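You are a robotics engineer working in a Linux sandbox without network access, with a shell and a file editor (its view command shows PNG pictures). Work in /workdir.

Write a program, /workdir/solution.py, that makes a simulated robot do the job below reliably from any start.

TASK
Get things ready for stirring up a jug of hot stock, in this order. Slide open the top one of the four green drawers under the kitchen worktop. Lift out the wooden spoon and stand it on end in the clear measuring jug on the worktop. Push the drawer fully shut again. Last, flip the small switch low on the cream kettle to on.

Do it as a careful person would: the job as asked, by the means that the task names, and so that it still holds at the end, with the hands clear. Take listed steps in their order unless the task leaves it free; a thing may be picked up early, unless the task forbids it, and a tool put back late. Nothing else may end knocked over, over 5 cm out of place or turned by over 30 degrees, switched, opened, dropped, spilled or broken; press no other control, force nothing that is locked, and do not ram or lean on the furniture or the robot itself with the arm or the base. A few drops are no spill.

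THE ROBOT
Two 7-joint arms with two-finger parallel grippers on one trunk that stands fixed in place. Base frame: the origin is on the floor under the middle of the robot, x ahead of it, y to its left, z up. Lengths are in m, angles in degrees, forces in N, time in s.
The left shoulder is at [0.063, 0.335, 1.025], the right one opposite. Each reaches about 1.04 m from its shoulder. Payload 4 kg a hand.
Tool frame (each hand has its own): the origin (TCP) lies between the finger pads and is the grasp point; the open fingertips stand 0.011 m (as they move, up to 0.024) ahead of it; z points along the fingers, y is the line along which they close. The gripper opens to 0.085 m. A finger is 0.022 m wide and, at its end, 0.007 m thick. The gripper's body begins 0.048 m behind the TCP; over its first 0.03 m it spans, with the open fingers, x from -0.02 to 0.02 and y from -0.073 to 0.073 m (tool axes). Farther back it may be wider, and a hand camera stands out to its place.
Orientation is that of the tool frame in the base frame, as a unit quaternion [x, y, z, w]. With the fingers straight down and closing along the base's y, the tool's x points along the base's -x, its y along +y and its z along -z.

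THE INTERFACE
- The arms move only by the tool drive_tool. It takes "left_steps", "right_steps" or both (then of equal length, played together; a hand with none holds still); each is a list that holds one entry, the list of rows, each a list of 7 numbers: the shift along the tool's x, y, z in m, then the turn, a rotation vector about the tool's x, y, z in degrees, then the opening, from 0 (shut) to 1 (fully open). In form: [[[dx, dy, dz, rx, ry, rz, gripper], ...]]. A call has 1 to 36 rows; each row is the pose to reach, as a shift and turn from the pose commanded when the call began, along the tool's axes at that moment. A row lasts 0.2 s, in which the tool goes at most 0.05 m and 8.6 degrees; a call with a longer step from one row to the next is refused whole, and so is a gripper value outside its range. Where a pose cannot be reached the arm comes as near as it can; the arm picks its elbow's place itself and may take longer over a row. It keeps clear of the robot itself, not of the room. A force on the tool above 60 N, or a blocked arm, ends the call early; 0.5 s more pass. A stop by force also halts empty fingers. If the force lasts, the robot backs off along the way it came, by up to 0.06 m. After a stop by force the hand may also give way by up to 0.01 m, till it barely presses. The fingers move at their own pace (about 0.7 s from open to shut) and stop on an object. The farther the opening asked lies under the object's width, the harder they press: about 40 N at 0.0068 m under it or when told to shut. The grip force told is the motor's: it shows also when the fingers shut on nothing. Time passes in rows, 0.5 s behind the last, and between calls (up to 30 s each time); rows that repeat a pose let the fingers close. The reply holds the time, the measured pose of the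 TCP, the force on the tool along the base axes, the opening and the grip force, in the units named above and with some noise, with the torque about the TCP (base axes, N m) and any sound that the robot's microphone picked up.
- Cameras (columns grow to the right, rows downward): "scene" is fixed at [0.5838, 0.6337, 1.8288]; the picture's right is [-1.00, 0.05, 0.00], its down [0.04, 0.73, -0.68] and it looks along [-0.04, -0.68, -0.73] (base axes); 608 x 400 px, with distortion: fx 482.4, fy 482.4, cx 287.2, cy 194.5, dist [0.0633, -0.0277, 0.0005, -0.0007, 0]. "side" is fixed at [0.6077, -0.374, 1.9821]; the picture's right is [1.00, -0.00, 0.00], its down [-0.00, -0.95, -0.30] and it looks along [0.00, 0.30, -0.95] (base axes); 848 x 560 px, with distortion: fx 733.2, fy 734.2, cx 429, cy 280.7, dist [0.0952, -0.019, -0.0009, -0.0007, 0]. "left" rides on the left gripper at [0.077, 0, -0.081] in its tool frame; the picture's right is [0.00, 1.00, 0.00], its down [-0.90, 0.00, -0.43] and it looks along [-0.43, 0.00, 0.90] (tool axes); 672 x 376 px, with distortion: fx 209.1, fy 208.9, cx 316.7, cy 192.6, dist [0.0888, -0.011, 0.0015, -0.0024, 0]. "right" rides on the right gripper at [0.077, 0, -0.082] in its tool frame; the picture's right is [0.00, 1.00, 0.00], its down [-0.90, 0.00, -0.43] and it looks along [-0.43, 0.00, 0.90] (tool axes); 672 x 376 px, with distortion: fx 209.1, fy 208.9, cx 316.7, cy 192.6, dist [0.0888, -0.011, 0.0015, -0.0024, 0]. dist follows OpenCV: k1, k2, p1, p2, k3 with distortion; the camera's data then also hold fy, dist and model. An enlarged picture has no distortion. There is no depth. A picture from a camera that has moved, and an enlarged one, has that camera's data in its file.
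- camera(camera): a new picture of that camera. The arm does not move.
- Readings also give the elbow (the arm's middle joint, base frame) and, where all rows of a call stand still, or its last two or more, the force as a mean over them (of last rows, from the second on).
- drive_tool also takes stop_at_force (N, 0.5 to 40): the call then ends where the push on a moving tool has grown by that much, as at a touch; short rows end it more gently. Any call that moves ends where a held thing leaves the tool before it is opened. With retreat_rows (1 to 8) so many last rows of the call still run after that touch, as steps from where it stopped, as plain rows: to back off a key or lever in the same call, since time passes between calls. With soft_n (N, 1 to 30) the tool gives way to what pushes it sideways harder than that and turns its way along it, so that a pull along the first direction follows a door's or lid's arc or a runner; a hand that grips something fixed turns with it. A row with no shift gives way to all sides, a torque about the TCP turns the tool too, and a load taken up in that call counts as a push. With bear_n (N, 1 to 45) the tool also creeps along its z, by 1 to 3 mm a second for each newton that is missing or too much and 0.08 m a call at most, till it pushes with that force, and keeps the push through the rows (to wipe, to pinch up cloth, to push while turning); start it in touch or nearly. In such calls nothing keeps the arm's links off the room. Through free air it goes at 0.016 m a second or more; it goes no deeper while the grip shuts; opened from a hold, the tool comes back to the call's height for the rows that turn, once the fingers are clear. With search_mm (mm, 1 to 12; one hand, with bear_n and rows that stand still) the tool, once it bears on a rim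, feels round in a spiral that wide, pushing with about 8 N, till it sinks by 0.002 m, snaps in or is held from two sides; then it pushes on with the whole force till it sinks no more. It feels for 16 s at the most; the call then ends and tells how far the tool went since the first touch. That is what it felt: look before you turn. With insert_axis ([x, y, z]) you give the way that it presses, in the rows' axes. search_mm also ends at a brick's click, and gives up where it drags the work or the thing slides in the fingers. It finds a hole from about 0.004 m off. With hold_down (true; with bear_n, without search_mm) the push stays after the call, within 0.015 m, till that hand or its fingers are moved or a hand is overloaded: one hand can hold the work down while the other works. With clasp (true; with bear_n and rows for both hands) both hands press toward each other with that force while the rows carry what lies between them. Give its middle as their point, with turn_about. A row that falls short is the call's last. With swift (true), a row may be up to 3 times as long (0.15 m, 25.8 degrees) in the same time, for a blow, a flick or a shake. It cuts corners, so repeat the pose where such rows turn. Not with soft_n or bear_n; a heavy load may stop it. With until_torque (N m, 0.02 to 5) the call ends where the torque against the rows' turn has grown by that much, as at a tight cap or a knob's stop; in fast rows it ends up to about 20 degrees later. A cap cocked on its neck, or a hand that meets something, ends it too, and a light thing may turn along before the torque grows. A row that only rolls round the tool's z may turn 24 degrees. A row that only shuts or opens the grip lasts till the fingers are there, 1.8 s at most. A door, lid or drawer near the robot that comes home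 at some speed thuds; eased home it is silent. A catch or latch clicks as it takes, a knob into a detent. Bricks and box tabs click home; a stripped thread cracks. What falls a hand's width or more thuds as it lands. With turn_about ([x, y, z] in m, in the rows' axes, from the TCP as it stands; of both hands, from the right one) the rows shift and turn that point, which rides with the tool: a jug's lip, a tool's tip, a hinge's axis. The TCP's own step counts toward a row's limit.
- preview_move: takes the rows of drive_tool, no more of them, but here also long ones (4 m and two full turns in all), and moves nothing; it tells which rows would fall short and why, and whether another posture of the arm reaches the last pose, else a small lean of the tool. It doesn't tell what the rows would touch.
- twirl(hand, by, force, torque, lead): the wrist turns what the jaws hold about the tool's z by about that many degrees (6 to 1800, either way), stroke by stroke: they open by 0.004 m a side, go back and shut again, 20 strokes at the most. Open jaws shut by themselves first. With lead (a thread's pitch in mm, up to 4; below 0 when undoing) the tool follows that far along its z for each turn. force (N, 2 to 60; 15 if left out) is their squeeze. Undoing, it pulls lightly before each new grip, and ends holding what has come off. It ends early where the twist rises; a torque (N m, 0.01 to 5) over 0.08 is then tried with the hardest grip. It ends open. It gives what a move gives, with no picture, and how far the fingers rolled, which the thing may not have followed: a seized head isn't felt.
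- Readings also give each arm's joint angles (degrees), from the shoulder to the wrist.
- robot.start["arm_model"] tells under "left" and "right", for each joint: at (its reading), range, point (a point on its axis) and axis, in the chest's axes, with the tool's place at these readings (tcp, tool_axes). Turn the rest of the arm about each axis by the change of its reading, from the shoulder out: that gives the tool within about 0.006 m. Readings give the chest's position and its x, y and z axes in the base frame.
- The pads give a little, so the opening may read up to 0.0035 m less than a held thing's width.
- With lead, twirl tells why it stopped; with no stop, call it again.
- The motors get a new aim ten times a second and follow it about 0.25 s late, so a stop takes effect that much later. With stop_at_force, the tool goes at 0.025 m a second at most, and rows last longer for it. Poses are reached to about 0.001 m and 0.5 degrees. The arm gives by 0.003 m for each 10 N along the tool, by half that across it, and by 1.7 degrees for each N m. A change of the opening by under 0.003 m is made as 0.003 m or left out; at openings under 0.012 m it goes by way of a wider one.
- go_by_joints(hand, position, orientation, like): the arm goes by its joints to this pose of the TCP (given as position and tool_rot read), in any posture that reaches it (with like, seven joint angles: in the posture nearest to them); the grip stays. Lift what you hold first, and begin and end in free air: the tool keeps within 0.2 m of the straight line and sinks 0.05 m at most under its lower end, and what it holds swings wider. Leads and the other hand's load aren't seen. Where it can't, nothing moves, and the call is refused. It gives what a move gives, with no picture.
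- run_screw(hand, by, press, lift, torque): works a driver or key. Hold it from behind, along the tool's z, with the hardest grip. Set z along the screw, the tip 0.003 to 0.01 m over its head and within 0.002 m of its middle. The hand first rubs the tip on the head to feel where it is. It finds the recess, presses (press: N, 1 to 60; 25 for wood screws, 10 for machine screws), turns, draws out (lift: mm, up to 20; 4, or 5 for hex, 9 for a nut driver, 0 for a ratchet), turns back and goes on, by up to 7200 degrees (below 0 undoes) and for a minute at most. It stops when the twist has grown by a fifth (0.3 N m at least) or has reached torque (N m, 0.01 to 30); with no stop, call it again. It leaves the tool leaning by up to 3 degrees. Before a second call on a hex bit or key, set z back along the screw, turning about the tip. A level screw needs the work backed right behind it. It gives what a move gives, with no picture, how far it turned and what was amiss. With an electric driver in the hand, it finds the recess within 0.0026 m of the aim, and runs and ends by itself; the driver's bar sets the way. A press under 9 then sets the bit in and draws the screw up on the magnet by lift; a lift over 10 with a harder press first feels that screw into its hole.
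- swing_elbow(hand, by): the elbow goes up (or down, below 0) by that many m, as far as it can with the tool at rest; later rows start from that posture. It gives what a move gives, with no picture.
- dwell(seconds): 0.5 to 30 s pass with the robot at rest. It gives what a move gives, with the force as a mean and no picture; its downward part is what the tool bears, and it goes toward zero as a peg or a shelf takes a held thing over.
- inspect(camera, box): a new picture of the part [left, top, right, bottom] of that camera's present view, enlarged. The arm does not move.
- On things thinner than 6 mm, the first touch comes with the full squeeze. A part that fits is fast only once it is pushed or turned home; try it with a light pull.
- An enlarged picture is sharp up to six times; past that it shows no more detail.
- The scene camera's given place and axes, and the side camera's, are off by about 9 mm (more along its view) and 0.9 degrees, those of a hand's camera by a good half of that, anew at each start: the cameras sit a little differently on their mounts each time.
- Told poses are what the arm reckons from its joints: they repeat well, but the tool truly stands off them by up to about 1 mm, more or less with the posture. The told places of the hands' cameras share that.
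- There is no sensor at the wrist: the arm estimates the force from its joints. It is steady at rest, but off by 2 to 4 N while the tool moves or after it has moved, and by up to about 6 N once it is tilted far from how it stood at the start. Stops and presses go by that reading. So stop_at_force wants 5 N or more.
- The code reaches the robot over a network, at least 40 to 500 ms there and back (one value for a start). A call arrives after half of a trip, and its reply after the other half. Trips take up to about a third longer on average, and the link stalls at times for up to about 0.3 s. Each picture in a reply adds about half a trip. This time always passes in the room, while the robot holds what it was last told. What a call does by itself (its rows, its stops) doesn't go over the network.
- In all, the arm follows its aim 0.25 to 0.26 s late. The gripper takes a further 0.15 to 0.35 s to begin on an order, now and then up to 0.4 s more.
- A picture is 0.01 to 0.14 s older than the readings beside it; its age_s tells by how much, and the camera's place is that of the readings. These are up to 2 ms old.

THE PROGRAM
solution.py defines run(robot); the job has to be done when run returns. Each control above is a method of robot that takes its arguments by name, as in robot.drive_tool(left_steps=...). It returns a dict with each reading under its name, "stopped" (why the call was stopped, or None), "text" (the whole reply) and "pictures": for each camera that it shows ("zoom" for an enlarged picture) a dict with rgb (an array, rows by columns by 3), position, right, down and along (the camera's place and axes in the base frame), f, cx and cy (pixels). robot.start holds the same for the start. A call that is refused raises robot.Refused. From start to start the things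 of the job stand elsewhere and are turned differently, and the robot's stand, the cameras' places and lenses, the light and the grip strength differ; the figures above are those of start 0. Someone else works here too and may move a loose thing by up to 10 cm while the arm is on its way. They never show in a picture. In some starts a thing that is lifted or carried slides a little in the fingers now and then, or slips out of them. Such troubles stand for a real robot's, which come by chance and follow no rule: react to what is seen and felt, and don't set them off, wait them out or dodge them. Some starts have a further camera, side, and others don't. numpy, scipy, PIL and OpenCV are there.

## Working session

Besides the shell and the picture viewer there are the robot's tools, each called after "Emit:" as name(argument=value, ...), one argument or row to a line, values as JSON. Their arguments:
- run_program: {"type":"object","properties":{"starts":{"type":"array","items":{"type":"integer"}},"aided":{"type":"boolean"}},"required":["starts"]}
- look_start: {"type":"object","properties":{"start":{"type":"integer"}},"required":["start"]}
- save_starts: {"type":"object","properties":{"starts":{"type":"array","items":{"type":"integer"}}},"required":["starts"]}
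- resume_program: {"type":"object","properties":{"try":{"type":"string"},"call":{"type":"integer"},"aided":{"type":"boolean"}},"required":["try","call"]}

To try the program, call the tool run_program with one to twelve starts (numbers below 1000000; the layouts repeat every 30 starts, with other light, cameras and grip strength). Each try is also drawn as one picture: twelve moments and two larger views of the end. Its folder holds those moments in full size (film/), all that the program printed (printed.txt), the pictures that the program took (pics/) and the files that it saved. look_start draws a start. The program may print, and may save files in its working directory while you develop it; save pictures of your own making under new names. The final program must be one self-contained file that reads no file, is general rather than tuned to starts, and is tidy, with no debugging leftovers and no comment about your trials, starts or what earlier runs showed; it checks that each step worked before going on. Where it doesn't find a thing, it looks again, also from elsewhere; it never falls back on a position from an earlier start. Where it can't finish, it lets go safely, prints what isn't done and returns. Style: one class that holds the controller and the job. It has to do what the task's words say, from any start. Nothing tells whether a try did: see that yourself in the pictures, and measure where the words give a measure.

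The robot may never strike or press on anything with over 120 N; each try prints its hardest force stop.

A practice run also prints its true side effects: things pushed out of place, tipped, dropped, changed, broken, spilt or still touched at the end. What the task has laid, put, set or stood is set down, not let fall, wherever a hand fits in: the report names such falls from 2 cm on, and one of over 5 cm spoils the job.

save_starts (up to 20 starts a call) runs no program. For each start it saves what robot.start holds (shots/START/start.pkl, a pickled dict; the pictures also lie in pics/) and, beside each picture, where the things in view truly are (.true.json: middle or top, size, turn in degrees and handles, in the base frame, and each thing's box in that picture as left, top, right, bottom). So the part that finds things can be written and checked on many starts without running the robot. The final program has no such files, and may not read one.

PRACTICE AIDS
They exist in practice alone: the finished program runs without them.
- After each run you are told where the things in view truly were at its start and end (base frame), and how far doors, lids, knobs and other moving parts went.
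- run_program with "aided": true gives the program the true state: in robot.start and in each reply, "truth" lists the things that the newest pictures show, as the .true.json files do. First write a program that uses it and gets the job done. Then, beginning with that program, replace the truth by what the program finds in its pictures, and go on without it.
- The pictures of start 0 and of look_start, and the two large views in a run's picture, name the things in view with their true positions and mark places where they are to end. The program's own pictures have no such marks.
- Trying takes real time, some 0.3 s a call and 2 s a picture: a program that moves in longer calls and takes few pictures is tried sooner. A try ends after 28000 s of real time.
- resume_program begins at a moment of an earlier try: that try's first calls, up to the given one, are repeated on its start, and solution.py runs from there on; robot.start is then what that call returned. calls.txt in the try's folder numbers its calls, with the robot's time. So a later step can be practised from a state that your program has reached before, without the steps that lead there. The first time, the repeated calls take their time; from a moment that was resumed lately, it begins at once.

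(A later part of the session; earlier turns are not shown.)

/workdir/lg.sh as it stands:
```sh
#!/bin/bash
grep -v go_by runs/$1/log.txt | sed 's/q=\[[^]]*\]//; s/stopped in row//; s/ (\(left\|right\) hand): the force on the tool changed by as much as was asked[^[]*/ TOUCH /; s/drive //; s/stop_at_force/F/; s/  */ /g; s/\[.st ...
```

Emit:
run_program(
  starts=[44,46,49,50,51,52,53,54,55,56,57,58],
  aided=true,
)

```text
start 44: the program ran to its end; ended at 312 s after 125 calls; force stops 0; side effects: none; picture: runs/018_start44/film.png
truly, at the start (base frame, m): top new unit drawer middle [0.925, 0.095, 0.778], slid to 0.0 (shut 0.0, open 0.475); measuring jug middle [0.747, -0.18, 0.982], turned 90.0 degrees; kettle switch middle [0.86, -0.118, 0.948], turned to 0.0 degrees (shut 0.0, open 14.0)
truly, at the end (base frame, m): top new unit drawer middle [0.925, 0.095, 0.778], slid to 0.0 (shut 0.0, open 0.475); wooden spoon middle [0.711, -0.231, 1.056], turned 51.0 degrees; measuring jug middle [0.747, -0.18, 0.982], turned 90.0 degrees; kettle switch middle [0.861, -0.117, 0.939], turned to 14.0 degrees (shut 0.0, open 14.0)
truly, parts that move: top new unit drawer slides from 0 (shut) to 475 (open) mm: 0 at the start, 0 to 457.1 on the way, 0 at the end; kettle switch turns from 0 (shut) to 14 (open) degrees: 0 at the start, 0 to 14 on the way, 14 at the end; kettle lid turns from 0 (shut) to 82 (open) degrees: -0 at the start, -0 to -0 on the way, -0 at the end; toaster browning dial turns from 0 (shut) to 250 (open) degrees: 100 at the start, 100 to 100 on the way, 100 at the end; toaster lever slides from 0 (shut) to 76 (open) mm: -0 at the start, -0 to -0 on the way, -0 at the end; toaster cancel button slides from 0 (shut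) to 2 (open) mm: -0 at the start, -0 to -0 on the way, -0 at the end; microwave timer dial turns from 0 (shut) to 300 (open) degrees: 0 at the start, 0 to 0 on the way, 0 at the end; microwave door turns from 0 (shut) to 100 (open) degrees: 0 at the start, 0 to 0 on the way, 0 at the end
The spoon stands in the jug, the drawer is shut and the kettle is on.

start 46: the program ran to its end; ended at 295 s after 114 calls; force stops 0; side effects: none; picture: runs/018_start46/film.png
truly, at the start (base frame, m): top new unit drawer middle [0.925, 0.145, 0.778], slid to 0.0 (shut 0.0, open 0.475); measuring jug middle [0.747, -0.13, 0.982], turned 90.0 degrees; kettle switch middle [0.86, -0.068, 0.948], turned to 0.0 degrees (shut 0.0, open 14.0)
truly, at the end (base frame, m): top new unit drawer middle [0.925, 0.145, 0.778], slid to 0.0 (shut 0.0, open 0.475); wooden spoon middle [0.714, -0.184, 1.057], turned 43.0 degrees; measuring jug middle [0.747, -0.13, 0.982], turned 90.0 degrees; kettle switch middle [0.861, -0.067, 0.939], turned to 14.0 degrees (shut 0.0, open 14.0)
truly, parts that move: top new unit drawer slides from 0 (shut) to 475 (open) mm: 0 at the start, 0 to 456.4 on the way, 0 at the end; kettle switch turns from 0 (shut) to 14 (open) degrees: 0 at the start, 0 to 14 on the way, 14 at the end; kettle lid turns from 0 (shut) to 82 (open) degrees: -0 at the start, -0 to -0 on the way, -0 at the end; toaster browning dial turns from 0 (shut) to 250 (open) degrees: 100 at the start, 100 to 100 on the way, 100 at the end; microwave timer dial turns from 0 (shut) to 300 (open) degrees: 0 at the start, 0 to 0 on the way, 0 at the end; microwave door turns from 0 (shut) to 100 (open) degrees: 0 at the start, 0 to 0 on the way, 0 at the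 end; kitchen scale tare button slides from 0 (shut) to 2 (open) mm: -0 at the start, -0 to -0 on the way, -0 at the end; washing machine soap drawer slides from 0 (shut) to 200 (open) mm: 0 at the start, 0 to 0 on the way, 0 at the end
The spoon stands in the jug, the drawer is shut and the kettle is on.

start 49: the program ran to its end; ended at 333 s after 120 calls; force stops 0; side effects: none; picture: runs/018_start49/film.png
truly, at the start (base frame, m): top new unit drawer middle [0.925, 0.245, 0.778], slid to 0.0 (shut 0.0, open 0.475); measuring jug middle [0.747, -0.03, 0.982], turned 90.0 degrees; kettle switch middle [0.86, 0.032, 0.948], turned to 0.0 degrees (shut 0.0, open 14.0)
truly, at the end (base frame, m): top new unit drawer middle [0.925, 0.245, 0.778], slid to 0.0 (shut 0.0, open 0.475); wooden spoon middle [0.698, -0.029, 1.057], turned -18.0 degrees; measuring jug middle [0.747, -0.03, 0.982], turned 90.0 degrees; kettle switch middle [0.861, 0.033, 0.939], turned to 14.0 degrees (shut 0.0, open 14.0)
truly, parts that move: top new unit drawer slides from 0 (shut) to 475 (open) mm: 0 at the start, 0 to 457.1 on the way, 0 at the end; kettle switch turns from 0 (shut) to 14 (open) degrees: 0 at the start, 0 to 14 on the way, 14 at the end; kettle lid turns from 0 (shut) to 82 (open) degrees: -0 at the start, -0 to -0 on the way, -0 at the end; toaster browning dial turns from 0 (shut) to 250 (open) degrees: 100 at the start, 100 to 100 on the way, 100 at the end; microwave power dial turns from 0 (shut) to 180 (open) degrees: 180 at the start, 180 to 180 on the way, 180 at the end; microwave timer dial turns from 0 (shut) to 300 (open) degrees: 0 at the start, 0 to 0 on the way, 0 at the end; kitchen scale tare button slides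 from 0 (shut) to 2 (open) mm: -0 at the start, -0 to -0 on the way, -0 at the end; washing machine soap drawer slides from 0 (shut) to 200 (open) mm: 0 at the start, 0 to 0 on the way, 0 at the end
The spoon stands in the jug, the drawer is shut and the kettle is on.

start 50: the program ran to its end; ended at 363 s after 145 calls; force stops 0; side effects: none; picture: runs/018_start50/film.png
truly, at the start (base frame, m): top new unit drawer middle [0.693, 0.332, 0.778], slid to 0.0 (shut 0.0, open 0.475); measuring jug middle [0.762, 0.012, 0.982], turned 135.0 degrees; kettle switch middle [0.798, 0.136, 0.948], turned to 0.0 degrees (shut 0.0, open 14.0); microwave power dial middle [0.214, 0.506, 1.104], turned to 180.0 degrees (shut 0.0, open 180.0); toaster browning dial middle [0.537, 0.325, 0.948], turned to 100.0 degrees (shut 0.0, open 250.0); toaster cancel button middle [0.497, 0.37, 0.948], slid to -0.0 (shut 0.0, open 0.002); teaspoon middle [0.585, 0.19, 0.917], turned 145.0 degrees; mug middle [0.373, 0.444, 0.957], turned -105.0 degrees; toaster lever middle [0.593, 0.424, 1.036], slid to -0.0 (shut 0.0, open 0.076); microwave timer dial middle [0.214, 0.506, 1.007], turned to 0.0 degrees (shut 0.0, open 300.0)
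truly, at the end (base frame, m): top new unit drawer middle [0.693, 0.332, 0.778], slid to 0.0 (shut 0.0, open 0.475); wooden spoon middle [0.756, -0.046, 1.057], turned 74.0 degrees; measuring jug middle [0.762, 0.012, 0.982], turned 135.0 degrees; kettle switch middle [0.798, 0.137, 0.939], turned to 14.0 degrees (shut 0.0, open 14.0); microwave door middle [0.071, 0.687, 1.051], turned to 0.0 degrees (shut 0.0, open 100.0); microwave power dial middle [0.214, 0.506, 1.104], turned to 180.0 degrees (shut 0.0, open 180.0); microwave timer dial middle [0.214, 0.506, 1.007], turned to 0.0 degrees (shut 0.0, open 300.0)
truly, parts that move: top new unit drawer slides from 0 (shut) to 475 (open) mm: 0 at the start, 0 to 262 on the way, 0 at the end; kettle switch turns from 0 (shut) to 14 (open) degrees: 0 at the start, 0 to 14 on the way, 14 at the end; microwave power dial turns from 0 (shut) to 180 (open) degrees: 180 at the start, 180 to 180 on the way, 180 at the end; toaster browning dial turns from 0 (shut) to 250 (open) degrees: 100 at the start, 100 to 100 on the way, 100 at the end; toaster cancel button slides from 0 (shut) to 2 (open) mm: -0 at the start, -0 to -0 on the way, -0 at the end; toaster lever slides from 0 (shut) to 76 (open) mm: -0 at the start, -0 to -0 on the way, -0 at the end; microwave timer dial turns from 0 (shut) to 300 (open) degrees: 0 at the start, 0 to 0 on the way, 0 at the end; kettle lid turns from 0 (shut) to 82 (open) degrees: -0 at the start, -0 to -0 on the way, -0 at the end
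The spoon stands in the jug, the drawer is shut and the kettle is on.

start 51: the program ran to its end; ended at 313 s after 113 calls; force stops 0; side effects: none; picture: runs/018_start51/film.png
truly, at the start (base frame, m): top new unit drawer middle [0.875, 0.095, 0.778], slid to 0.0 (shut 0.0, open 0.475); measuring jug middle [0.697, -0.18, 0.982], turned 90.0 degrees; kettle switch middle [0.81, -0.118, 0.948], turned to 0.0 degrees (shut 0.0, open 14.0)
truly, at the end (base frame, m): top new unit drawer middle [0.875, 0.095, 0.778], slid to 0.0 (shut 0.0, open 0.475); wooden spoon middle [0.662, -0.232, 1.057], turned 43.0 degrees; measuring jug middle [0.697, -0.18, 0.982], turned 90.0 degrees; kettle switch middle [0.811, -0.117, 0.939], turned to 14.0 degrees (shut 0.0, open 14.0)
truly, parts that move: top new unit drawer slides from 0 (shut) to 475 (open) mm: 0 at the start, 0 to 452.8 on the way, 0 at the end; kettle switch turns from 0 (shut) to 14 (open) degrees: 0 at the start, 0 to 14 on the way, 14 at the end; kettle lid turns from 0 (shut) to 82 (open) degrees: -0 at the start, -0 to -0 on the way, -0 at the end; toaster browning dial turns from 0 (shut) to 250 (open) degrees: 100 at the start, 100 to 100 on the way, 100 at the end; toaster lever slides from 0 (shut) to 76 (open) mm: -0 at the start, -0 to -0 on the way, -0 at the end; toaster cancel button slides from 0 (shut) to 2 (open) mm: -0 at the start, -0 to -0 on the way, -0 at the end; microwave power dial turns from 0 (shut) to 180 (open) degrees: 180 at the start, 180 to 180 on the way, 180 at the end; microwave timer dial turns from 0 (shut) to 300 (open) degrees: 0 at the start, 0 to 0 on the way, 0 at the end
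The spoon stands in the jug, the drawer is shut and the kettle is on.

start 52: the program ran to its end; ended at 362 s after 137 calls; force stops 0; side effects: none; picture: runs/018_start52/film.png
truly, at the start (base frame, m): top new unit drawer middle [0.875, 0.095, 0.778], slid to 0.0 (shut 0.0, open 0.475); measuring jug middle [0.697, -0.18, 0.982], turned 90.0 degrees; kettle switch middle [0.81, -0.118, 0.948], turned to 0.0 degrees (shut 0.0, open 14.0)
truly, at the end (base frame, m): top new unit drawer middle [0.875, 0.095, 0.778], slid to 0.0 (shut 0.0, open 0.475); wooden spoon middle [0.65, -0.216, 1.057], turned 25.0 degrees; measuring jug middle [0.697, -0.18, 0.982], turned 90.0 degrees; kettle switch middle [0.811, -0.117, 0.939], turned to 14.0 degrees (shut 0.0, open 14.0)
truly, parts that move: top new unit drawer slides from 0 (shut) to 475 (open) mm: 0 at the start, 0 to 456.8 on the way, 0 at the end; kettle switch turns from 0 (shut) to 14 (open) degrees: 0 at the start, 0 to 14 on the way, 14 at the end; kettle lid turns from 0 (shut) to 82 (open) degrees: -0 at the start, -0 to -0 on the way, -0 at the end; toaster browning dial turns from 0 (shut) to 250 (open) degrees: 100 at the start, 100 to 100 on the way, 100 at the end; toaster lever slides from 0 (shut) to 76 (open) mm: -0 at the start, -0 to -0 on the way, -0 at the end; toaster cancel button slides from 0 (shut) to 2 (open) mm: -0 at the start, -0 to -0 on the way, -0 at the end; microwave power dial turns from 0 (shut) to 180 (open) degrees: 180 at the start, 180 to 180 on the way, 180 at the end; microwave timer dial turns from 0 (shut) to 300 (open) degrees: 0 at the start, 0 to 0 on the way, 0 at the end
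The spoon stands in the jug, the drawer is shut and the kettle is on.

start 53: the program ran to its end; ended at 338 s after 116 calls; force stops 0; side effects: none; picture: runs/018_start53/film.png
truly, at the start (base frame, m): top new unit drawer middle [0.975, -0.005, 0.778], slid to 0.0 (shut 0.0, open 0.475); measuring jug middle [0.797, -0.28, 0.982], turned 90.0 degrees; kettle switch middle [0.91, -0.218, 0.948], turned to 0.0 degrees (shut 0.0, open 14.0)
truly, at the end (base frame, m): top new unit drawer middle [0.975, -0.005, 0.778], slid to 0.0 (shut 0.0, open 0.475); wooden spoon middle [0.757, -0.326, 1.057], turned 41.0 degrees; measuring jug middle [0.797, -0.28, 0.982], turned 90.0 degrees; kettle switch middle [0.911, -0.217, 0.939], turned to 14.0 degrees (shut 0.0, open 14.0)
truly, parts that move: top new unit drawer slides from 0 (shut) to 475 (open) mm: 0 at the start, 0 to 457.7 on the way, 0 at the end; kettle switch turns from 0 (shut) to 14 (open) degrees: 0 at the start, 0 to 14 on the way, 14 at the end; toaster browning dial turns from 0 (shut) to 250 (open) degrees: 100 at the start, 100 to 100 on the way, 100 at the end; kettle lid turns from 0 (shut) to 82 (open) degrees: -0 at the start, -0 to -0 on the way, -0 at the end; toaster cancel button slides from 0 (shut) to 2 (open) mm: -0 at the start, -0 to -0 on the way, -0 at the end; toaster lever slides from 0 (shut) to 76 (open) mm: -0 at the start, -0 to -0 on the way, -0 at the end; microwave power dial turns from 0 (shut) to 180 (open) degrees: 180 at the start, 180 to 180 on the way, 180 at the end; microwave timer dial turns from 0 (shut) to 300 (open) degrees: 0 at the start, 0 to 0 on the way, 0 at the end
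The spoon stands in the jug, the drawer is shut and the kettle is on.

start 54: the program ran to its end; ended at 329 s after 140 calls; force stops 0; side effects: none; picture: runs/018_start54/film.png
truly, at the start (base frame, m): top new unit drawer middle [0.969, -0.198, 0.778], slid to 0.0 (shut 0.0, open 0.475); measuring jug middle [0.648, -0.267, 0.982], turned 45.0 degrees; kettle switch middle [0.772, -0.303, 0.948], turned to 0.0 degrees (shut 0.0, open 14.0)
truly, at the end (base frame, m): top new unit drawer middle [0.969, -0.198, 0.778], slid to 0.0 (shut 0.0, open 0.475); wooden spoon middle [0.587, -0.27, 1.058], turned -5.0 degrees; measuring jug middle [0.648, -0.267, 0.982], turned 45.0 degrees; kettle switch middle [0.773, -0.303, 0.939], turned to 14.0 degrees (shut 0.0, open 14.0); tile backer board middle [-0.495, 0.424, 0.83], turned -135.0 degrees
truly, parts that move: top new unit drawer slides from 0 (shut) to 475 (open) mm: 0 at the start, 0 to 457.5 on the way, 0 at the end; kettle switch turns from 0 (shut) to 14 (open) degrees: 0 at the start, 0 to 14 on the way, 14 at the end; kitchen scale tare button slides from 0 (shut) to 2 (open) mm: -0 at the start, -0 to -0 on the way, -0 at the end; washing machine start button slides from 0 (shut) to 2 (open) mm: -0 at the start, -0 to -0 on the way, -0 at the end; kettle lid turns from 0 (shut) to 82 (open) degrees: -0 at the start, -0 to -0 on the way, -0 at the end; toaster browning dial turns from 0 (shut) to 250 (open) degrees: 100 at the start, 100 to 100 on the way, 100 at the end; toaster cancel button slides from 0 (shut) to 2 (open) mm: -0 at the start, -0 to -0 on the way, -0 at the end; second new unit drawer slides from 0 (shut) to 475 (open) mm: 0 at the start, 0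 to 0 on the way, 0 at the end
The spoon stands in the jug, the drawer is shut and the kettle is on.

start 55: the program ran to its end; ended at 384 s after 142 calls; force stops 0; side effects: none; picture: runs/018_start55/film.png
truly, at the start (base frame, m): top new unit drawer middle [0.875, 0.195, 0.778], slid to 0.0 (shut 0.0, open 0.475); measuring jug middle [0.697, -0.08, 0.982], turned 90.0 degrees; kettle switch middle [0.81, -0.018, 0.948], turned to 0.0 degrees (shut 0.0, open 14.0)
truly, at the end (base frame, m): top new unit drawer middle [0.875, 0.195, 0.778], slid to 0.0 (shut 0.0, open 0.475); wooden spoon middle [0.655, -0.123, 1.056], turned 37.0 degrees; measuring jug middle [0.697, -0.08, 0.982], turned 90.0 degrees; kettle switch middle [0.811, -0.017, 0.939], turned to 14.0 degrees (shut 0.0, open 14.0)
truly, parts that move: top new unit drawer slides from 0 (shut) to 475 (open) mm: 0 at the start, 0 to 399.4 on the way, 0 at the end; kettle switch turns from 0 (shut) to 14 (open) degrees: 0 at the start, 0 to 14 on the way, 14 at the end; kitchen scale tare button slides from 0 (shut) to 2 (open) mm: -0 at the start, -0 to -0 on the way, -0 at the end; kettle lid turns from 0 (shut) to 82 (open) degrees: -0 at the start, -0 to -0 on the way, -0 at the end; toaster browning dial turns from 0 (shut) to 250 (open) degrees: 100 at the start, 100 to 100 on the way, 100 at the end; washing machine program dial turns from 0 (shut) to 315 (open) degrees: -0 at the start, -0 to -0 on the way, -0 at the end; washing machine soap drawer slides from 0 (shut) to 200 (open) mm: 0 at the start, 0 to 0 on the way, 0 at the end; toaster cancel button slides from 0 (shut) to 2 (open) mm: -0 at the start, -0 to -0 on the way, -0 at the end
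The spoon stands in the jug, the drawer is shut and the kettle is on.

start 56: the program ran to its end; ended at 383 s after 136 calls; force stops 0; side effects: none; picture: runs/018_start56/film.png
truly, at the start (base frame, m): top new unit drawer middle [0.825, 0.145, 0.778], slid to 0.0 (shut 0.0, open 0.475); measuring jug middle [0.647, -0.13, 0.982], turned 90.0 degrees; kettle switch middle [0.76, -0.068, 0.948], turned to 0.0 degrees (shut 0.0, open 14.0)
truly, at the end (base frame, m): top new unit drawer middle [0.824, 0.145, 0.778], slid to 0.0008 (shut 0.0, open 0.475); wooden spoon middle [0.612, -0.182, 1.057], turned 41.0 degrees; measuring jug middle [0.647, -0.13, 0.982], turned 90.0 degrees; kettle switch middle [0.761, -0.067, 0.939], turned to 14.0 degrees (shut 0.0, open 14.0)
truly, parts that move: top new unit drawer slides from 0 (shut) to 475 (open) mm: 0 at the start, 0 to 447.1 on the way, 0.8 at the end; kettle switch turns from 0 (shut) to 14 (open) degrees: 0 at the start, 0 to 14 on the way, 14 at the end; kitchen scale tare button slides from 0 (shut) to 2 (open) mm: -0 at the start, -0 to -0 on the way, -0 at the end; kettle lid turns from 0 (shut) to 82 (open) degrees: -0 at the start, -0 to -0 on the way, -0 at the end; toaster browning dial turns from 0 (shut) to 250 (open) degrees: 100 at the start, 100 to 100 on the way, 100 at the end; toaster lever slides from 0 (shut) to 76 (open) mm: -0 at the start, -0 to -0 on the way, -0 at the end; toaster cancel button slides from 0 (shut) to 2 (open) mm: -0 at the start, -0 to -0 on the way, -0 at the end; microwave power dial turns from 0 (shut) to 180 (open) degrees: 180 at the start, 180 to 180 on the way, 180 at the end
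The spoon stands in the jug, the drawer is shut and the kettle is on.

start 57: the program ran to its end; ended at 448 s after 179 calls; force stops 0; side effects: none; picture: runs/018_start57/film.png
truly, at the start (base frame, m): top new unit drawer middle [0.686, -0.622, 0.778], slid to 0.0 (shut 0.0, open 0.475); measuring jug middle [0.389, -0.64, 0.982], turned 51.0 degrees; kettle switch middle [0.489, -0.727, 0.948], turned to 0.0 degrees (shut 0.0, open 14.0); teaspoon middle [0.543, -0.515, 0.917], turned 55.0 degrees
truly, at the end (base frame, m): top new unit drawer middle [0.686, -0.622, 0.778], slid to 0.0 (shut 0.0, open 0.475); wooden spoon middle [0.332, -0.634, 1.057], turned -15.0 degrees; measuring jug middle [0.389, -0.64, 0.982], turned 51.0 degrees; kettle switch middle [0.49, -0.727, 0.939], turned to 14.0 degrees (shut 0.0, open 14.0)
truly, parts that move: top new unit drawer slides from 0 (shut) to 475 (open) mm: 0 at the start, 0 to 272.1 on the way, 0 at the end; kettle switch turns from 0 (shut) to 14 (open) degrees: 0 at the start, 0 to 14 on the way, 14 at the end; kitchen scale tare button slides from 0 (shut) to 2 (open) mm: -0 at the start, -0 to -0 on the way, -0 at the end; toaster browning dial turns from 0 (shut) to 250 (open) degrees: 100 at the start, 100 to 100 on the way, 100 at the end; kettle lid turns from 0 (shut) to 82 (open) degrees: -0 at the start, -0 to -0 on the way, -0 at the end; toaster cancel button slides from 0 (shut) to 2 (open) mm: -0 at the start, -0 to -0 on the way, -0 at the end; second new unit drawer slides from 0 (shut) to 475 (open) mm: 0 at the start, 0 to 0 on the way, 0 at the end; toaster lever slides from 0 (shut) to 76 (open) mm: -0 at the start, -0 to -0 on the way, -0 at the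 end
The spoon stands in the jug, the drawer is shut and the kettle is on.

start 58: the program ran to its end; ended at 299 s after 130 calls; force stops 0; side effects: none; picture: runs/018_start58/film.png
truly, at the start (base frame, m): top new unit drawer middle [0.875, 0.095, 0.778], slid to 0.0 (shut 0.0, open 0.475); measuring jug middle [0.697, -0.18, 0.982], turned 90.0 degrees; kettle switch middle [0.81, -0.118, 0.948], turned to 0.0 degrees (shut 0.0, open 14.0)
truly, at the end (base frame, m): top new unit drawer middle [0.875, 0.095, 0.778], slid to 0.0 (shut 0.0, open 0.475); wooden spoon middle [0.662, -0.232, 1.056], turned 48.0 degrees; measuring jug middle [0.697, -0.18, 0.982], turned 90.0 degrees; kettle switch middle [0.811, -0.117, 0.939], turned to 14.0 degrees (shut 0.0, open 14.0)
truly, parts that move: top new unit drawer slides from 0 (shut) to 475 (open) mm: 0 at the start, 0 to 458.1 on the way, 0 at the end; kettle switch turns from 0 (shut) to 14 (open) degrees: 0 at the start, 0 to 14 on the way, 14 at the end; kettle lid turns from 0 (shut) to 82 (open) degrees: -0 at the start, -0 to -0 on the way, -0 at the end; toaster browning dial turns from 0 (shut) to 250 (open) degrees: 100 at the start, 100 to 100 on the way, 100 at the end; toaster lever slides from 0 (shut) to 76 (open) mm: -0 at the start, -0 to -0 on the way, -0 at the end; toaster cancel button slides from 0 (shut) to 2 (open) mm: -0 at the start, -0 to -0 on the way, -0 at the end; microwave power dial turns from 0 (shut) to 180 (open) degrees: 180 at the start, 180 to 180 on the way, 180 at the end; microwave timer dial turns from 0 (shut) to 300 (open) degrees: 0 at the start, 0 to 0 on the way, 0 at the end
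The spoon stands in the jug, the drawer is shut and the kettle is on.
```

```bash
cd /workdir; cp -r src src_bak4; python sm.py '018_*'; for s in 56 55; do ./lg.sh 018_start$s 130 | grep -A9 '>> \(shut\|open\)_drawer' | grep -v NO; done;  ./lg.sh 018_start57 150 | sed -n '15,200p' | grep '>>' | grep -v 'find_spoon\|spoon_lies\|close_on'
```

```text
018_44 v149 fr(.76,-.1,.5,-.2) j(.068,-.288,.49) k.74 d.457 raker.14 liftr.08 held(1,.62) j(.065,-.287,.52) lean20@-125 NOWAY:shut_drawer d.002 bar(-.0035,.92) j(.068,-.286,.43) k.73 L209 t311.7
018_46 v249 fr(.69,.6,-.2,-.2) j(.067,-.289,.5) k.75 d.457 liftr.08 held(-2,.67) j(.067,-.292,.54) lean20@-134 d.001 bar(-.0021,.89) j(.067,-.288,.46) k.72 L184 t294.7
018_49 v213 fr(.66,-.8,-1.6,.2) j(.067,-.287,.49) k.73 d.457 liftr.08 REF held(0,.78) held(-0,.7) held(-0,.77) j(.067,-.288,.52) lean18@158 d.0 bar(-.003,.89) j(.066,-.287,.43) k.74 L182 t333.3
018_50 v115 fr(.61,.6,5.4,.0) j(.066,-.293,.49) k.71 d.262 dragr.08 liftr.08 held(1,.79) j(.064,-.296,.56) lean20@-149 d.0 bar(-.0011,.88) j(.068,-.292,.39) k.64 L203 t362.8
018_51 v163 fr(.78,2.1,-1.2,-.8) j(.068,-.288,.47) k.74 d.453 liftr.08 held(-2,.7) j(.068,-.285,.49) lean20@-133 d.002 bar(-.0053,.93) j(.068,-.289,.39) k.73 L198 t312.9
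018_52 v250 fr(.71,.5,.9,-.4) j(.068,-.289,.46) k.73 d.457 liftr.08 held(5,.54) held(-0,.57) j(.071,-.287,.41) REF REF REF REF lean20@-150 REF d.002 bar(.0016,.82) j(.069,-.288,.41) k.73 L193 t362.0
018_53 v247 fr(.7,.1,4.0,.0) j(.067,-.292,.5) k.73 d.458 liftr.08 NOWAY:watch_spoon NOWAY:watch_spoon lean20@-135 d.001 bar(-.0024,.9) j(.068,-.29,.43) k.72 L214 t337.7
018_54 v236 fr(.75,-4.2,-.2,-.0) j(.068,-.291,.44) k.64 NOWAY:open_drawer d.458 liftl.06 REF REF REF held(-1,.68) j(.07,-.289,.48) lean18@-138 d.0 bar(.0016,.9) j(.069,-.29,.45) k.69 L224 t329.3
018_55 v306 fr(.72,1.1,.5,-.1) j(.067,-.289,.48) k.71 NOWAY:open_drawer NOWAY:open_drawer d.4 liftr.1 held(0,.77) j(.068,-.289,.37) lean20@-137 REF d.0 bar(-.0035,.93) j(.066,-.288,.42) k.71 REF L219 t384.2
018_56 v270 fr(.75,.1,.1,-.8) j(.068,-.288,.43) k.74 d.449 liftr.08 REF held(-3,.65) j(.066,-.28,.53) lean20@-134 d.001 bar(-.0015,.87) j(.069,-.288,.41) k.72 L200 t382.8
018_57 v214 fr(.7,.9,.6,-.8) j(.05,-.237,.42) k.69 d.273 dragr.024 dragr.024 liftr.08 held(-2,.73) j(.052,-.232,.29) NOWAY:look_at_worktop_again j(.046,-.233,.47) k.72 REF lean20@-142 d.001 bar(-.0048,.93) j(.051,-.237,.45) k.7 L195 t447.4
018_58 v215 fr(.75,-.2,-.1,.1) j(.067,-.29,.5) k.76 d.458 dragr.2 liftr.08 liftr.08 held(0,.71) j(.067,-.289,.5) lean20@-126 d.001 bar(-.0023,.88) j(.067,-.289,.44) k.75 L190 t299.4
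>> open_drawer
 #45 t=129.9 r p=[-.297 -.009 .922] F=[ 1.5 -.8 3.4] w=.0403 
 #47 t=138.2 r p=[.001 . .796] F=[ 1.8 -2.2 2.8] w=.0403 {'F': 10} 
 #48 t=140.1 r p=[-.001 .001 .796] F=[-.7 -2.3 3.2] w=.0115 
 #49 t=145.6 r p=[-.432 -.004 .797] F=[ 1.1 -10.6 4. ] w=.0111 
 #50 t=147.8 r p=[-.449 -.004 .797] F=[-1.3 -.2 2.1] w=.0115 {'F': 10} 6 TOUCH [ as far along as the tool got"]
 #51 t=149.6 r p=[-.445 -.004 .797] F=[ 1.5 -1.2 2.6] w=.04 
 #52 t=150.9 r p=[-.479 -.004 .826] F=[ 1.5 -1.8 2.3] w=.04 
>> slide_drawer (np.True_,.449)
>> pick_up_spoon
--
>> shut_drawer
 #99 t=278.5 r p=[-.207 -.432 1.335] F=[.7 .3 2.3] w=.0403 
 #108 t=305.7 r p=[-.448 . .796] F=[ 1.2 -2.7 3. ] w=.0403 {'F': 10} 
 #109 t=307.6 r p=[-.448 . .796] F=[ 3.2 -3. 6. ] w=.0115 
 #110 t=312.9 r p=[-.025 .005 .796] F=[-.6 4. 5. ] w=.0111 
 #111 t=315.3 r p=[-.001 .006 .796] F=[11.4 .7 4.1] w=.0111 {'F': 10} 7 TOUCH [ as far along as the tool got"]
 #112 t=318.0 r p=[. .006 .796] F=[ 2.7 -2.4 4. ] w=.04 ['heard: click']
 #113 t=319.4 r p=[-.049 .005 .808] F=[ 3.3 -1.7 3.9] w=.04 
>> slide_drawer (np.True_,.001)
>> see_drawer
>> open_drawer
 #37 t=101.1 r p=[-.304 -.051 .906] F=[ 2.3 -2.6 1.1] w=.0403 
 #41 t=115.6 r p=[ .001 -. .796] F=[ 2.2 -3.1 -.5] w=.0403 {'F': 10} 
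 #42 t=117.4 r p=[ . -. .795] F=[ 1.7 -3.2 -.2] w=.0111 
 #43 t=122.3 r p=[-.386 -.001 .796] F=[ 1.2 -3.1 -1.7] w=.0111 
 #44 t=124.1 r p=[-.4 -.001 .796] F=[ 6.1 -2.7 -1.1] w=.0111 {'F': 10} 
 #45 t=125.9 r p=[-.402 . .797] F=[ 2.3 -2.2 -.2] w=.04 
 #46 t=127.1 r p=[-.442 -. .82 ] F=[ 3. -1.3 .1] w=.04 
--
>> shut_drawer
 #85 t=219.6 r p=[-.162 -.499 1.335] F=[ 1.2 -2.9 .8] w=.0396 
 #93 t=243.4 r p=[-.399 -. .796] F=[ 1.8 -3.3 .2] w=.0396 {'F': 10} 
 #94 t=245.0 r p=[-.4 -. .796] F=[ 1.4 -3.2 . ] w=.0111 
 #95 t=249.8 r p=[-.021 -. .795] F=[.3 1.1 . ] w=.0111 
 #96 t=252.4 r p=[.001 . .795] F=[ .7 -4.6 .1] w=.0111 {'F': 10} 9 TOUCH ['heard: click',"stopped in row 9 (right hand): the force
 #97 t=254.2 r p=[.001 . .795] F=[ 1.9 -4. .2] w=.04 
 #98 t=255.6 r p=[-.036 -.015 .816] F=[ 4.3 -4.2 -.1] w=.04 
>> slide_drawer (True,.0)
>> see_drawer
>> pick_up_spoon
>> lying_spoon ([-.04,-.013,.766],[.98,.22,.0],[5.31,.72],('true',[-.041,-.014,.764],[.98,.21,.02]))
>> lying_spoon ([-.042,-.013,.766],[.98,.22,.0],[4.77,.45],('true',[-.041,-.014,.764],[.98,.21,.02]))
>> pinch right .024 30 .047 [-.024,-.007,.786] 8
>> lying_spoon ([-.044,-.013,.766],[.98,.22,.0],[5.38,.73],('true',[-.041,-.014,.764],[.98,.21,.02]))
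>> lying_spoon ([-.086,.082,.766],[.55,-.83,.0],[18.8,.74],('true',[-.083,.079,.764],[.55,-.84,.02]))
>> pinch right .024 0 .047 [-.073,.062,.784] 8
>> lying_spoon ([-.085,.081,.766],[.54,-.84,.0],[6.92,.59],('true',[-.083,.079,.764],[.55,-.84,.02]))
>> lying_spoon ([-.103,.145,.766],[-.0,-1.0,.0],[29.06,.8],('true',[-.104,.144,.764],[.0,-1.0,.02]))
>> pinch right .08 15 .036 [-.103,.068,.786] 5
>> lying_spoon ([-.102,.141,.766],[-.02,-1.0,.0],[25.35,.72],('true',[-.104,.144,.764],[.0,-1.0,.02]))
>> bring_over_jug
>> watch_spoon
>> match ('shape',1,[-1.775,.002,-.003],.73)
>> match ('jug_body',1,[.052,-.232,.0],.29)
>> look_at_worktop_again
>> NO WAY look_at_worktop_again 408
>> match ('jug_body',1,[.046,-.233,.0],.47)
>> match ('kettle_body',1,[.251,-.127,.0],.72)
>> lower_into_jug
>> spoon_stands
>> match ('<lambda>',2,[214.875,-.001,-.0],.65)
>> standing_spoon ([-.037,-.291,1.198],[.27,.19,-.94],('true',[-.035,-.29,1.198],[.27,.21,-.94]))
>> shut_drawer
>> slide_drawer (np.True_,.001)
>> see_drawer
>> bar [-.0048,.001,.0] .93
>> look_at_worktop_again
>> match ('jug_body',2,[.051,-.237,.0],.45)
>> match ('kettle_body',2,[.253,-.125,.0],.7)
>> press_switch
>> lamp_is_lit
>> lamp_glow 195.0
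>> cpu 37 t 447.4
```

```bash
cd /workdir && grep -h "'shape'" runs/018_start{49,52}/log.txt; grep -c click runs/01[678]_*/log.txt | tr '\n' ' ' | sed 's/runs.//g; s/.log.txt//g; s/_start/_/g'; echo; grep -B3 -A3 REFUSED runs/018_start52/log.txt | cut -c1-150 | head -40; grep -B6 -A8 'NO WAY watch' runs/018_start53/log.txt | cut -c1-150; ./lg.sh 018_start58 150 | grep lying
```

```text
>> match ('shape', 1, [0.15, -0.061, -0.001], 0.78)
>> match ('shape', 1, [-0.331, 0.053, 0.0], 0.7)
>> match ('shape', 1, [-0.244, 0.008, -0.0], 0.77)
>> match ('shape', 1, [4.656, 0.007, -0.001], 0.54)
>> match ('shape', 1, [-0.244, -0.003, 0.001], 0.57)
016_36:2 016_37:2 016_38:2 016_40:2 017_30:2 017_32:2 017_33:2 017_34:2 017_39:2 017_41:2 017_42:2 017_43:2 017_44:0 017_45:2 017_47:2 017_48:2 018_44:2 018_46:2 018_49:2 018_50:2 018_51:2 018_52:2 018_53:2 018_54:2 018_55:2 018_56:2 018_57:2 018_58:2 
>> spoon_stands
  #76 t=204.6 go_by r p=[-0.29  -0.314  0.985] F=[-0.4  1.6 -2. ] w=0.0601 q=[85, 49, 47, 99, 18, 89, -110] 0.0   
  #77 t=206.7 go_by r p=[-0.336 -0.45   0.995] F=[-0.3 -1.2 -2.4] w=0.0601 q=[63, 63, 50, 105, 18, 96, -112] 0.0   
  REFUSED go_by_joints it found no way there; nothing moved
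  #78 t=210.3 go_by r p=[-0.487 -0.614  1.154] F=[-1.6 -1.  -1. ] w=0.0601 q=[38, 61, 95, 116, 26, 83, -101] 0.0   
  #79 t=213.4 go_by r p=[-0.706 -0.481  1.217] F=[-2.8 -1.2 -0.4] w=0.0601 q=[12, 59, 139, 128, 34, 70, -90] 1.0   
  #80 t=215.6 go_by r p=[-0.695 -0.485  1.12 ] F=[-0.5  0.7  0.9] w=0.0601 q=[2, 40, 150, 119, 12, 84, -103] 3.0   
--
  #84 t=224.2 go_by r p=[-0.507 -0.759  1.15 ] F=[2.1 1.7 0.6] w=0.0601 q=[66, -2, 148, 86, 1, 93, -88] 8.0   
  #85 t=230.4 go_by l p=[-0.22  -0.212  1.349] F=[ 0.4  1.3 -1.1] w=0.0853 q=[51, 24, -43, 38, 57, 99, 128] 2.0   
  #87 t=234.0 go_by l p=[-0.311  0.086  1.594] F=[ 0.7 -0.7 -0.7] w=0.0853 q=[24, -8, -42, 34, 49, 101, 119] 1.0   
  REFUSED go_by_joints it found no way there; nothing moved
  REFUSED go_by_joints it found no way there; nothing moved
  REFUSED go_by_joints it found no way there; nothing moved
  #88 t=237.9 go_by l p=[-0.308  0.04   1.769] F=[-0.8 -0.  -1.8] w=0.0853 q=[22, -4, -50, 18, 50, 78, 99] 2.0   
  #89 t=240.6 go_by l p=[-0.863  0.17   1.584] F=[-1.2  1.5 -2.3] w=0.0853 q=[60, -35, -72, 28, 30, 102, 118] 3.0   
  #90 t=242.9 go_by l p=[-0.967  0.232  1.337] F=[-1.2  0.8 -1.1] w=0.0853 q=[78, -21, -92, 56, 11, 97, 109] 1.0   
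--
  #96 t=258.3 go_by r p=[-0.261 -0.471  1.189] F=[2.  1.8 0. ] w=0.0399 q=[54, -4, 75, 84, -14, 100, -36] 5.0   
  #97 t=261.1 go_by r p=[-0.341 -0.527  1.152] F=[ 1.1  1.2 -1. ] w=0.0399 q=[44, -10, 38, 97, 21, 100, -19] 3.0   
  #98 t=263.9 go_by r p=[-0.326 -0.574  1.24 ] F=[ 1.2 -0.3 -3. ] w=0.0399 q=[33, -16, 1, 110, 56, 101, -1] 2.0   
  REFUSED go_by_joints it found no way there; nothing moved
  #99 t=269.1 go_by r p=[-0.291 -0.173  1.084] F=[-0.2  1.6  1.1] w=0.0399 q=[43, -5, -6, 108, 10, 57, -8] 2.0   
  #100 t=272.5 go_by r p=[-0.368  0.126  1.162] F=[-0.1  0.3  4.6] w=0.0399 q=[50, 6, -16, 106, -36, 13, -15] 0.0   
  #101 t=275.9 go_by r p=[-0.32   0.164  1.144] F=[0.8 2.8 2.8] w=0.0399 q=[58, 17, -25, 105, -82, -31, -22] 0.0   
>> bring_over_jug
  #57 t=165.3 go_by r p=[-0.184  0.045  1.252] F=[-1.5 -1.7 -1.7] w=0.0124 q=[26, 15, -31, 72, -142, -58, 69] 5.0   
  #58 t=170.1 go_by r p=[-0.303 -0.092  1.582] F=[-1.1 -2.  -0.4] w=0.0124 q=[40, -12, -10, 62, -146, -58, -2] 0.0   
  #59 t=172.8 go_by r p=[-0.043 -0.202  1.42 ] F=[-3.1 -3.2 -2. ] w=0.0124 q=[39, 18, 18, 47, -146, -65, -34] 3.0   
  #60 t=175.8 go_by r p=[ 0.055 -0.277  1.319] F=[-2.5 -5.2 -2.6] w=0.0124 q=[39, 47, 46, 32, -147, -73, -65] 5.0   
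>> watch_spoon
>> NO WAY watch_spoon 840
>> lower_into_jug
  #61 t=179.1 drive r p=[ 0.055 -0.278  1.271] F=[-0.7 -3.6 -1.3] w=0.0124 q=[43, 47, 47, 44, -143, -66, -73]  {'stop_at_force': 5} stopped in row 12 
  #62 t=180.8 drive r p=[ 0.055 -0.277  1.319] F=[-1.7 -3.1  0.6] w=0.0124 q=[39, 47, 44, 32, -144, -73, -66]    
>> bring_over_jug
  #63 t=182.3 go_by r p=[ 0.054 -0.277  1.318] F=[-1.  -4.1 -2. ] w=0.0124 q=[38, 47, 40, 32, -141, -74, -67] 4.0   
>> watch_spoon
>> NO WAY watch_spoon 840
>> lower_into_jug
  #64 t=188.9 drive r p=[ 0.055 -0.277  1.179] F=[-1.7 -3.5 -1.6] w=0.0124 q=[46, 48, 44, 59, -136, -58, -88]  {'stop_at_force': 5}  
  #65 t=192.6 drive r p=[ 0.054 -0.278  1.137] F=[-0.8 -3.6 -1.1] w=0.0124 q=[48, 51, 46, 64, -135, -55, -94]  {'stop_at_force': 5} stopped in row 14 
  #66 t=193.7 drive r p=[ 0.054 -0.277  1.139] F=[-0.9 -2.9 -2.5] w=0.0124 q=[48, 51, 46, 63, -135, -55, -94]    
  #67 t=195.9 drive r p=[ 0.009 -0.316  1.132] F=[-2.4 -1.5 -0.7] w=0.012 q=[56, 45, 55, 84, -128, -40, -118]    
  #68 t=197.9 drive r p=[ 0.009 -0.316  1.132] F=[-0.6 -2.1 -2.1] w=0.0604 q=[56, 45, 56, 84, -128, -40, -118]    
  #69 t=199.8 drive r p=[-0.039 -0.268  1.15 ] F=[-0.3 -3.6 -0.4] w=0.0604 q=[65, 42, 57, 87, -129, -47, -118]    
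>> spoon_stands
>> lying_spoon ([.019,.224,.766],[-.94,-.34,.0],[27.82,.8],('true',[.016,.225,.764],[-.94,-.33,.02]))
>> lying_spoon ([.019,.226,.766],[-.94,-.34,.0],[28.58,.82],('true',[.016,.225,.764],[-.94,-.33,.02]))
>> lying_spoon ([-.196,-.151,.766],[.0,1.0,.0],[27.35,.75],('true',[-.196,-.148,.764],[.0,1.0,.02]))
>> lying_spoon ([-.197,-.145,.766],[.01,1.0,.0],[10.12,.6],('true',[-.196,-.148,.764],[.0,1.0,.02]))
>> lying_spoon ([-.22,-.078,.766],[-.1,.99,.0],[25.23,.78],('true',[-.222,-.073,.765],[-.1,1.0,.02]))
>> lying_spoon ([-.221,-.07,.766],[-.11,.99,.0],[11.12,.68],('true',[-.222,-.073,.765],[-.1,1.0,.02]))
```

Emit:
save_starts(
  starts=[1005,1018,1020,1029,1025,1055,1085,1115,1038,1068,1040,1070,1049,1079,1022,1052,1029,1047,1077,1021],
)

```text
shots/1005: start.pkl, pics/000_scene.true.json, pics/000_right.true.json, pics/000_left.true.json, pics/000_side.true.json
shots/1018: start.pkl, pics/000_scene.true.json, pics/000_right.true.json, pics/000_left.true.json, pics/000_side.true.json
shots/1020: start.pkl, pics/000_scene.true.json, pics/000_right.true.json, pics/000_left.true.json, pics/000_side.true.json
shots/1029: start.pkl, pics/000_scene.true.json, pics/000_right.true.json, pics/000_left.true.json, pics/000_side.true.json
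shots/1025: start.pkl, pics/000_scene.true.json, pics/000_right.true.json, pics/000_left.true.json, pics/000_side.true.json
shots/1055: start.pkl, pics/000_scene.true.json, pics/000_right.true.json, pics/000_left.true.json, pics/000_side.true.json
shots/1085: start.pkl, pics/000_scene.true.json, pics/000_right.true.json, pics/000_left.true.json, pics/000_side.true.json
shots/1115: start.pkl, pics/000_scene.true.json, pics/000_right.true.json, pics/000_left.true.json, pics/000_side.true.json
shots/1038: start.pkl, pics/000_scene.true.json, pics/000_right.true.json, pics/000_left.true.json, pics/000_side.true.json
shots/1068: start.pkl, pics/000_scene.true.json, pics/000_right.true.json, pics/000_left.true.json, pics/000_side.true.json
shots/1040: start.pkl, pics/000_scene.true.json, pics/000_right.true.json, pics/000_left.true.json, pics/000_side.true.json
shots/1070: start.pkl, pics/000_scene.true.json, pics/000_right.true.json, pics/000_left.true.json, pics/000_side.true.json
shots/1049: start.pkl, pics/000_scene.true.json, pics/000_right.true.json, pics/000_left.true.json, pics/000_side.true.json
shots/1079: start.pkl, pics/000_scene.true.json, pics/000_right.true.json, pics/000_left.true.json, pics/000_side.true.json
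shots/1022: start.pkl, pics/000_scene.true.json, pics/000_right.true.json, pics/000_left.true.json, pics/000_side.true.json
shots/1052: start.pkl, pics/000_scene.true.json, pics/000_right.true.json, pics/000_left.true.json, pics/000_side.true.json
shots/1047: start.pkl, pics/000_scene.true.json, pics/000_right.true.json, pics/000_left.true.json, pics/000_side.true.json
shots/1077: start.pkl, pics/000_scene.true.json, pics/000_right.true.json, pics/000_left.true.json, pics/000_side.true.json
shots/1021: start.pkl, pics/000_scene.true.json, pics/000_right.true.json, pics/000_left.true.json, pics/000_side.true.json
```

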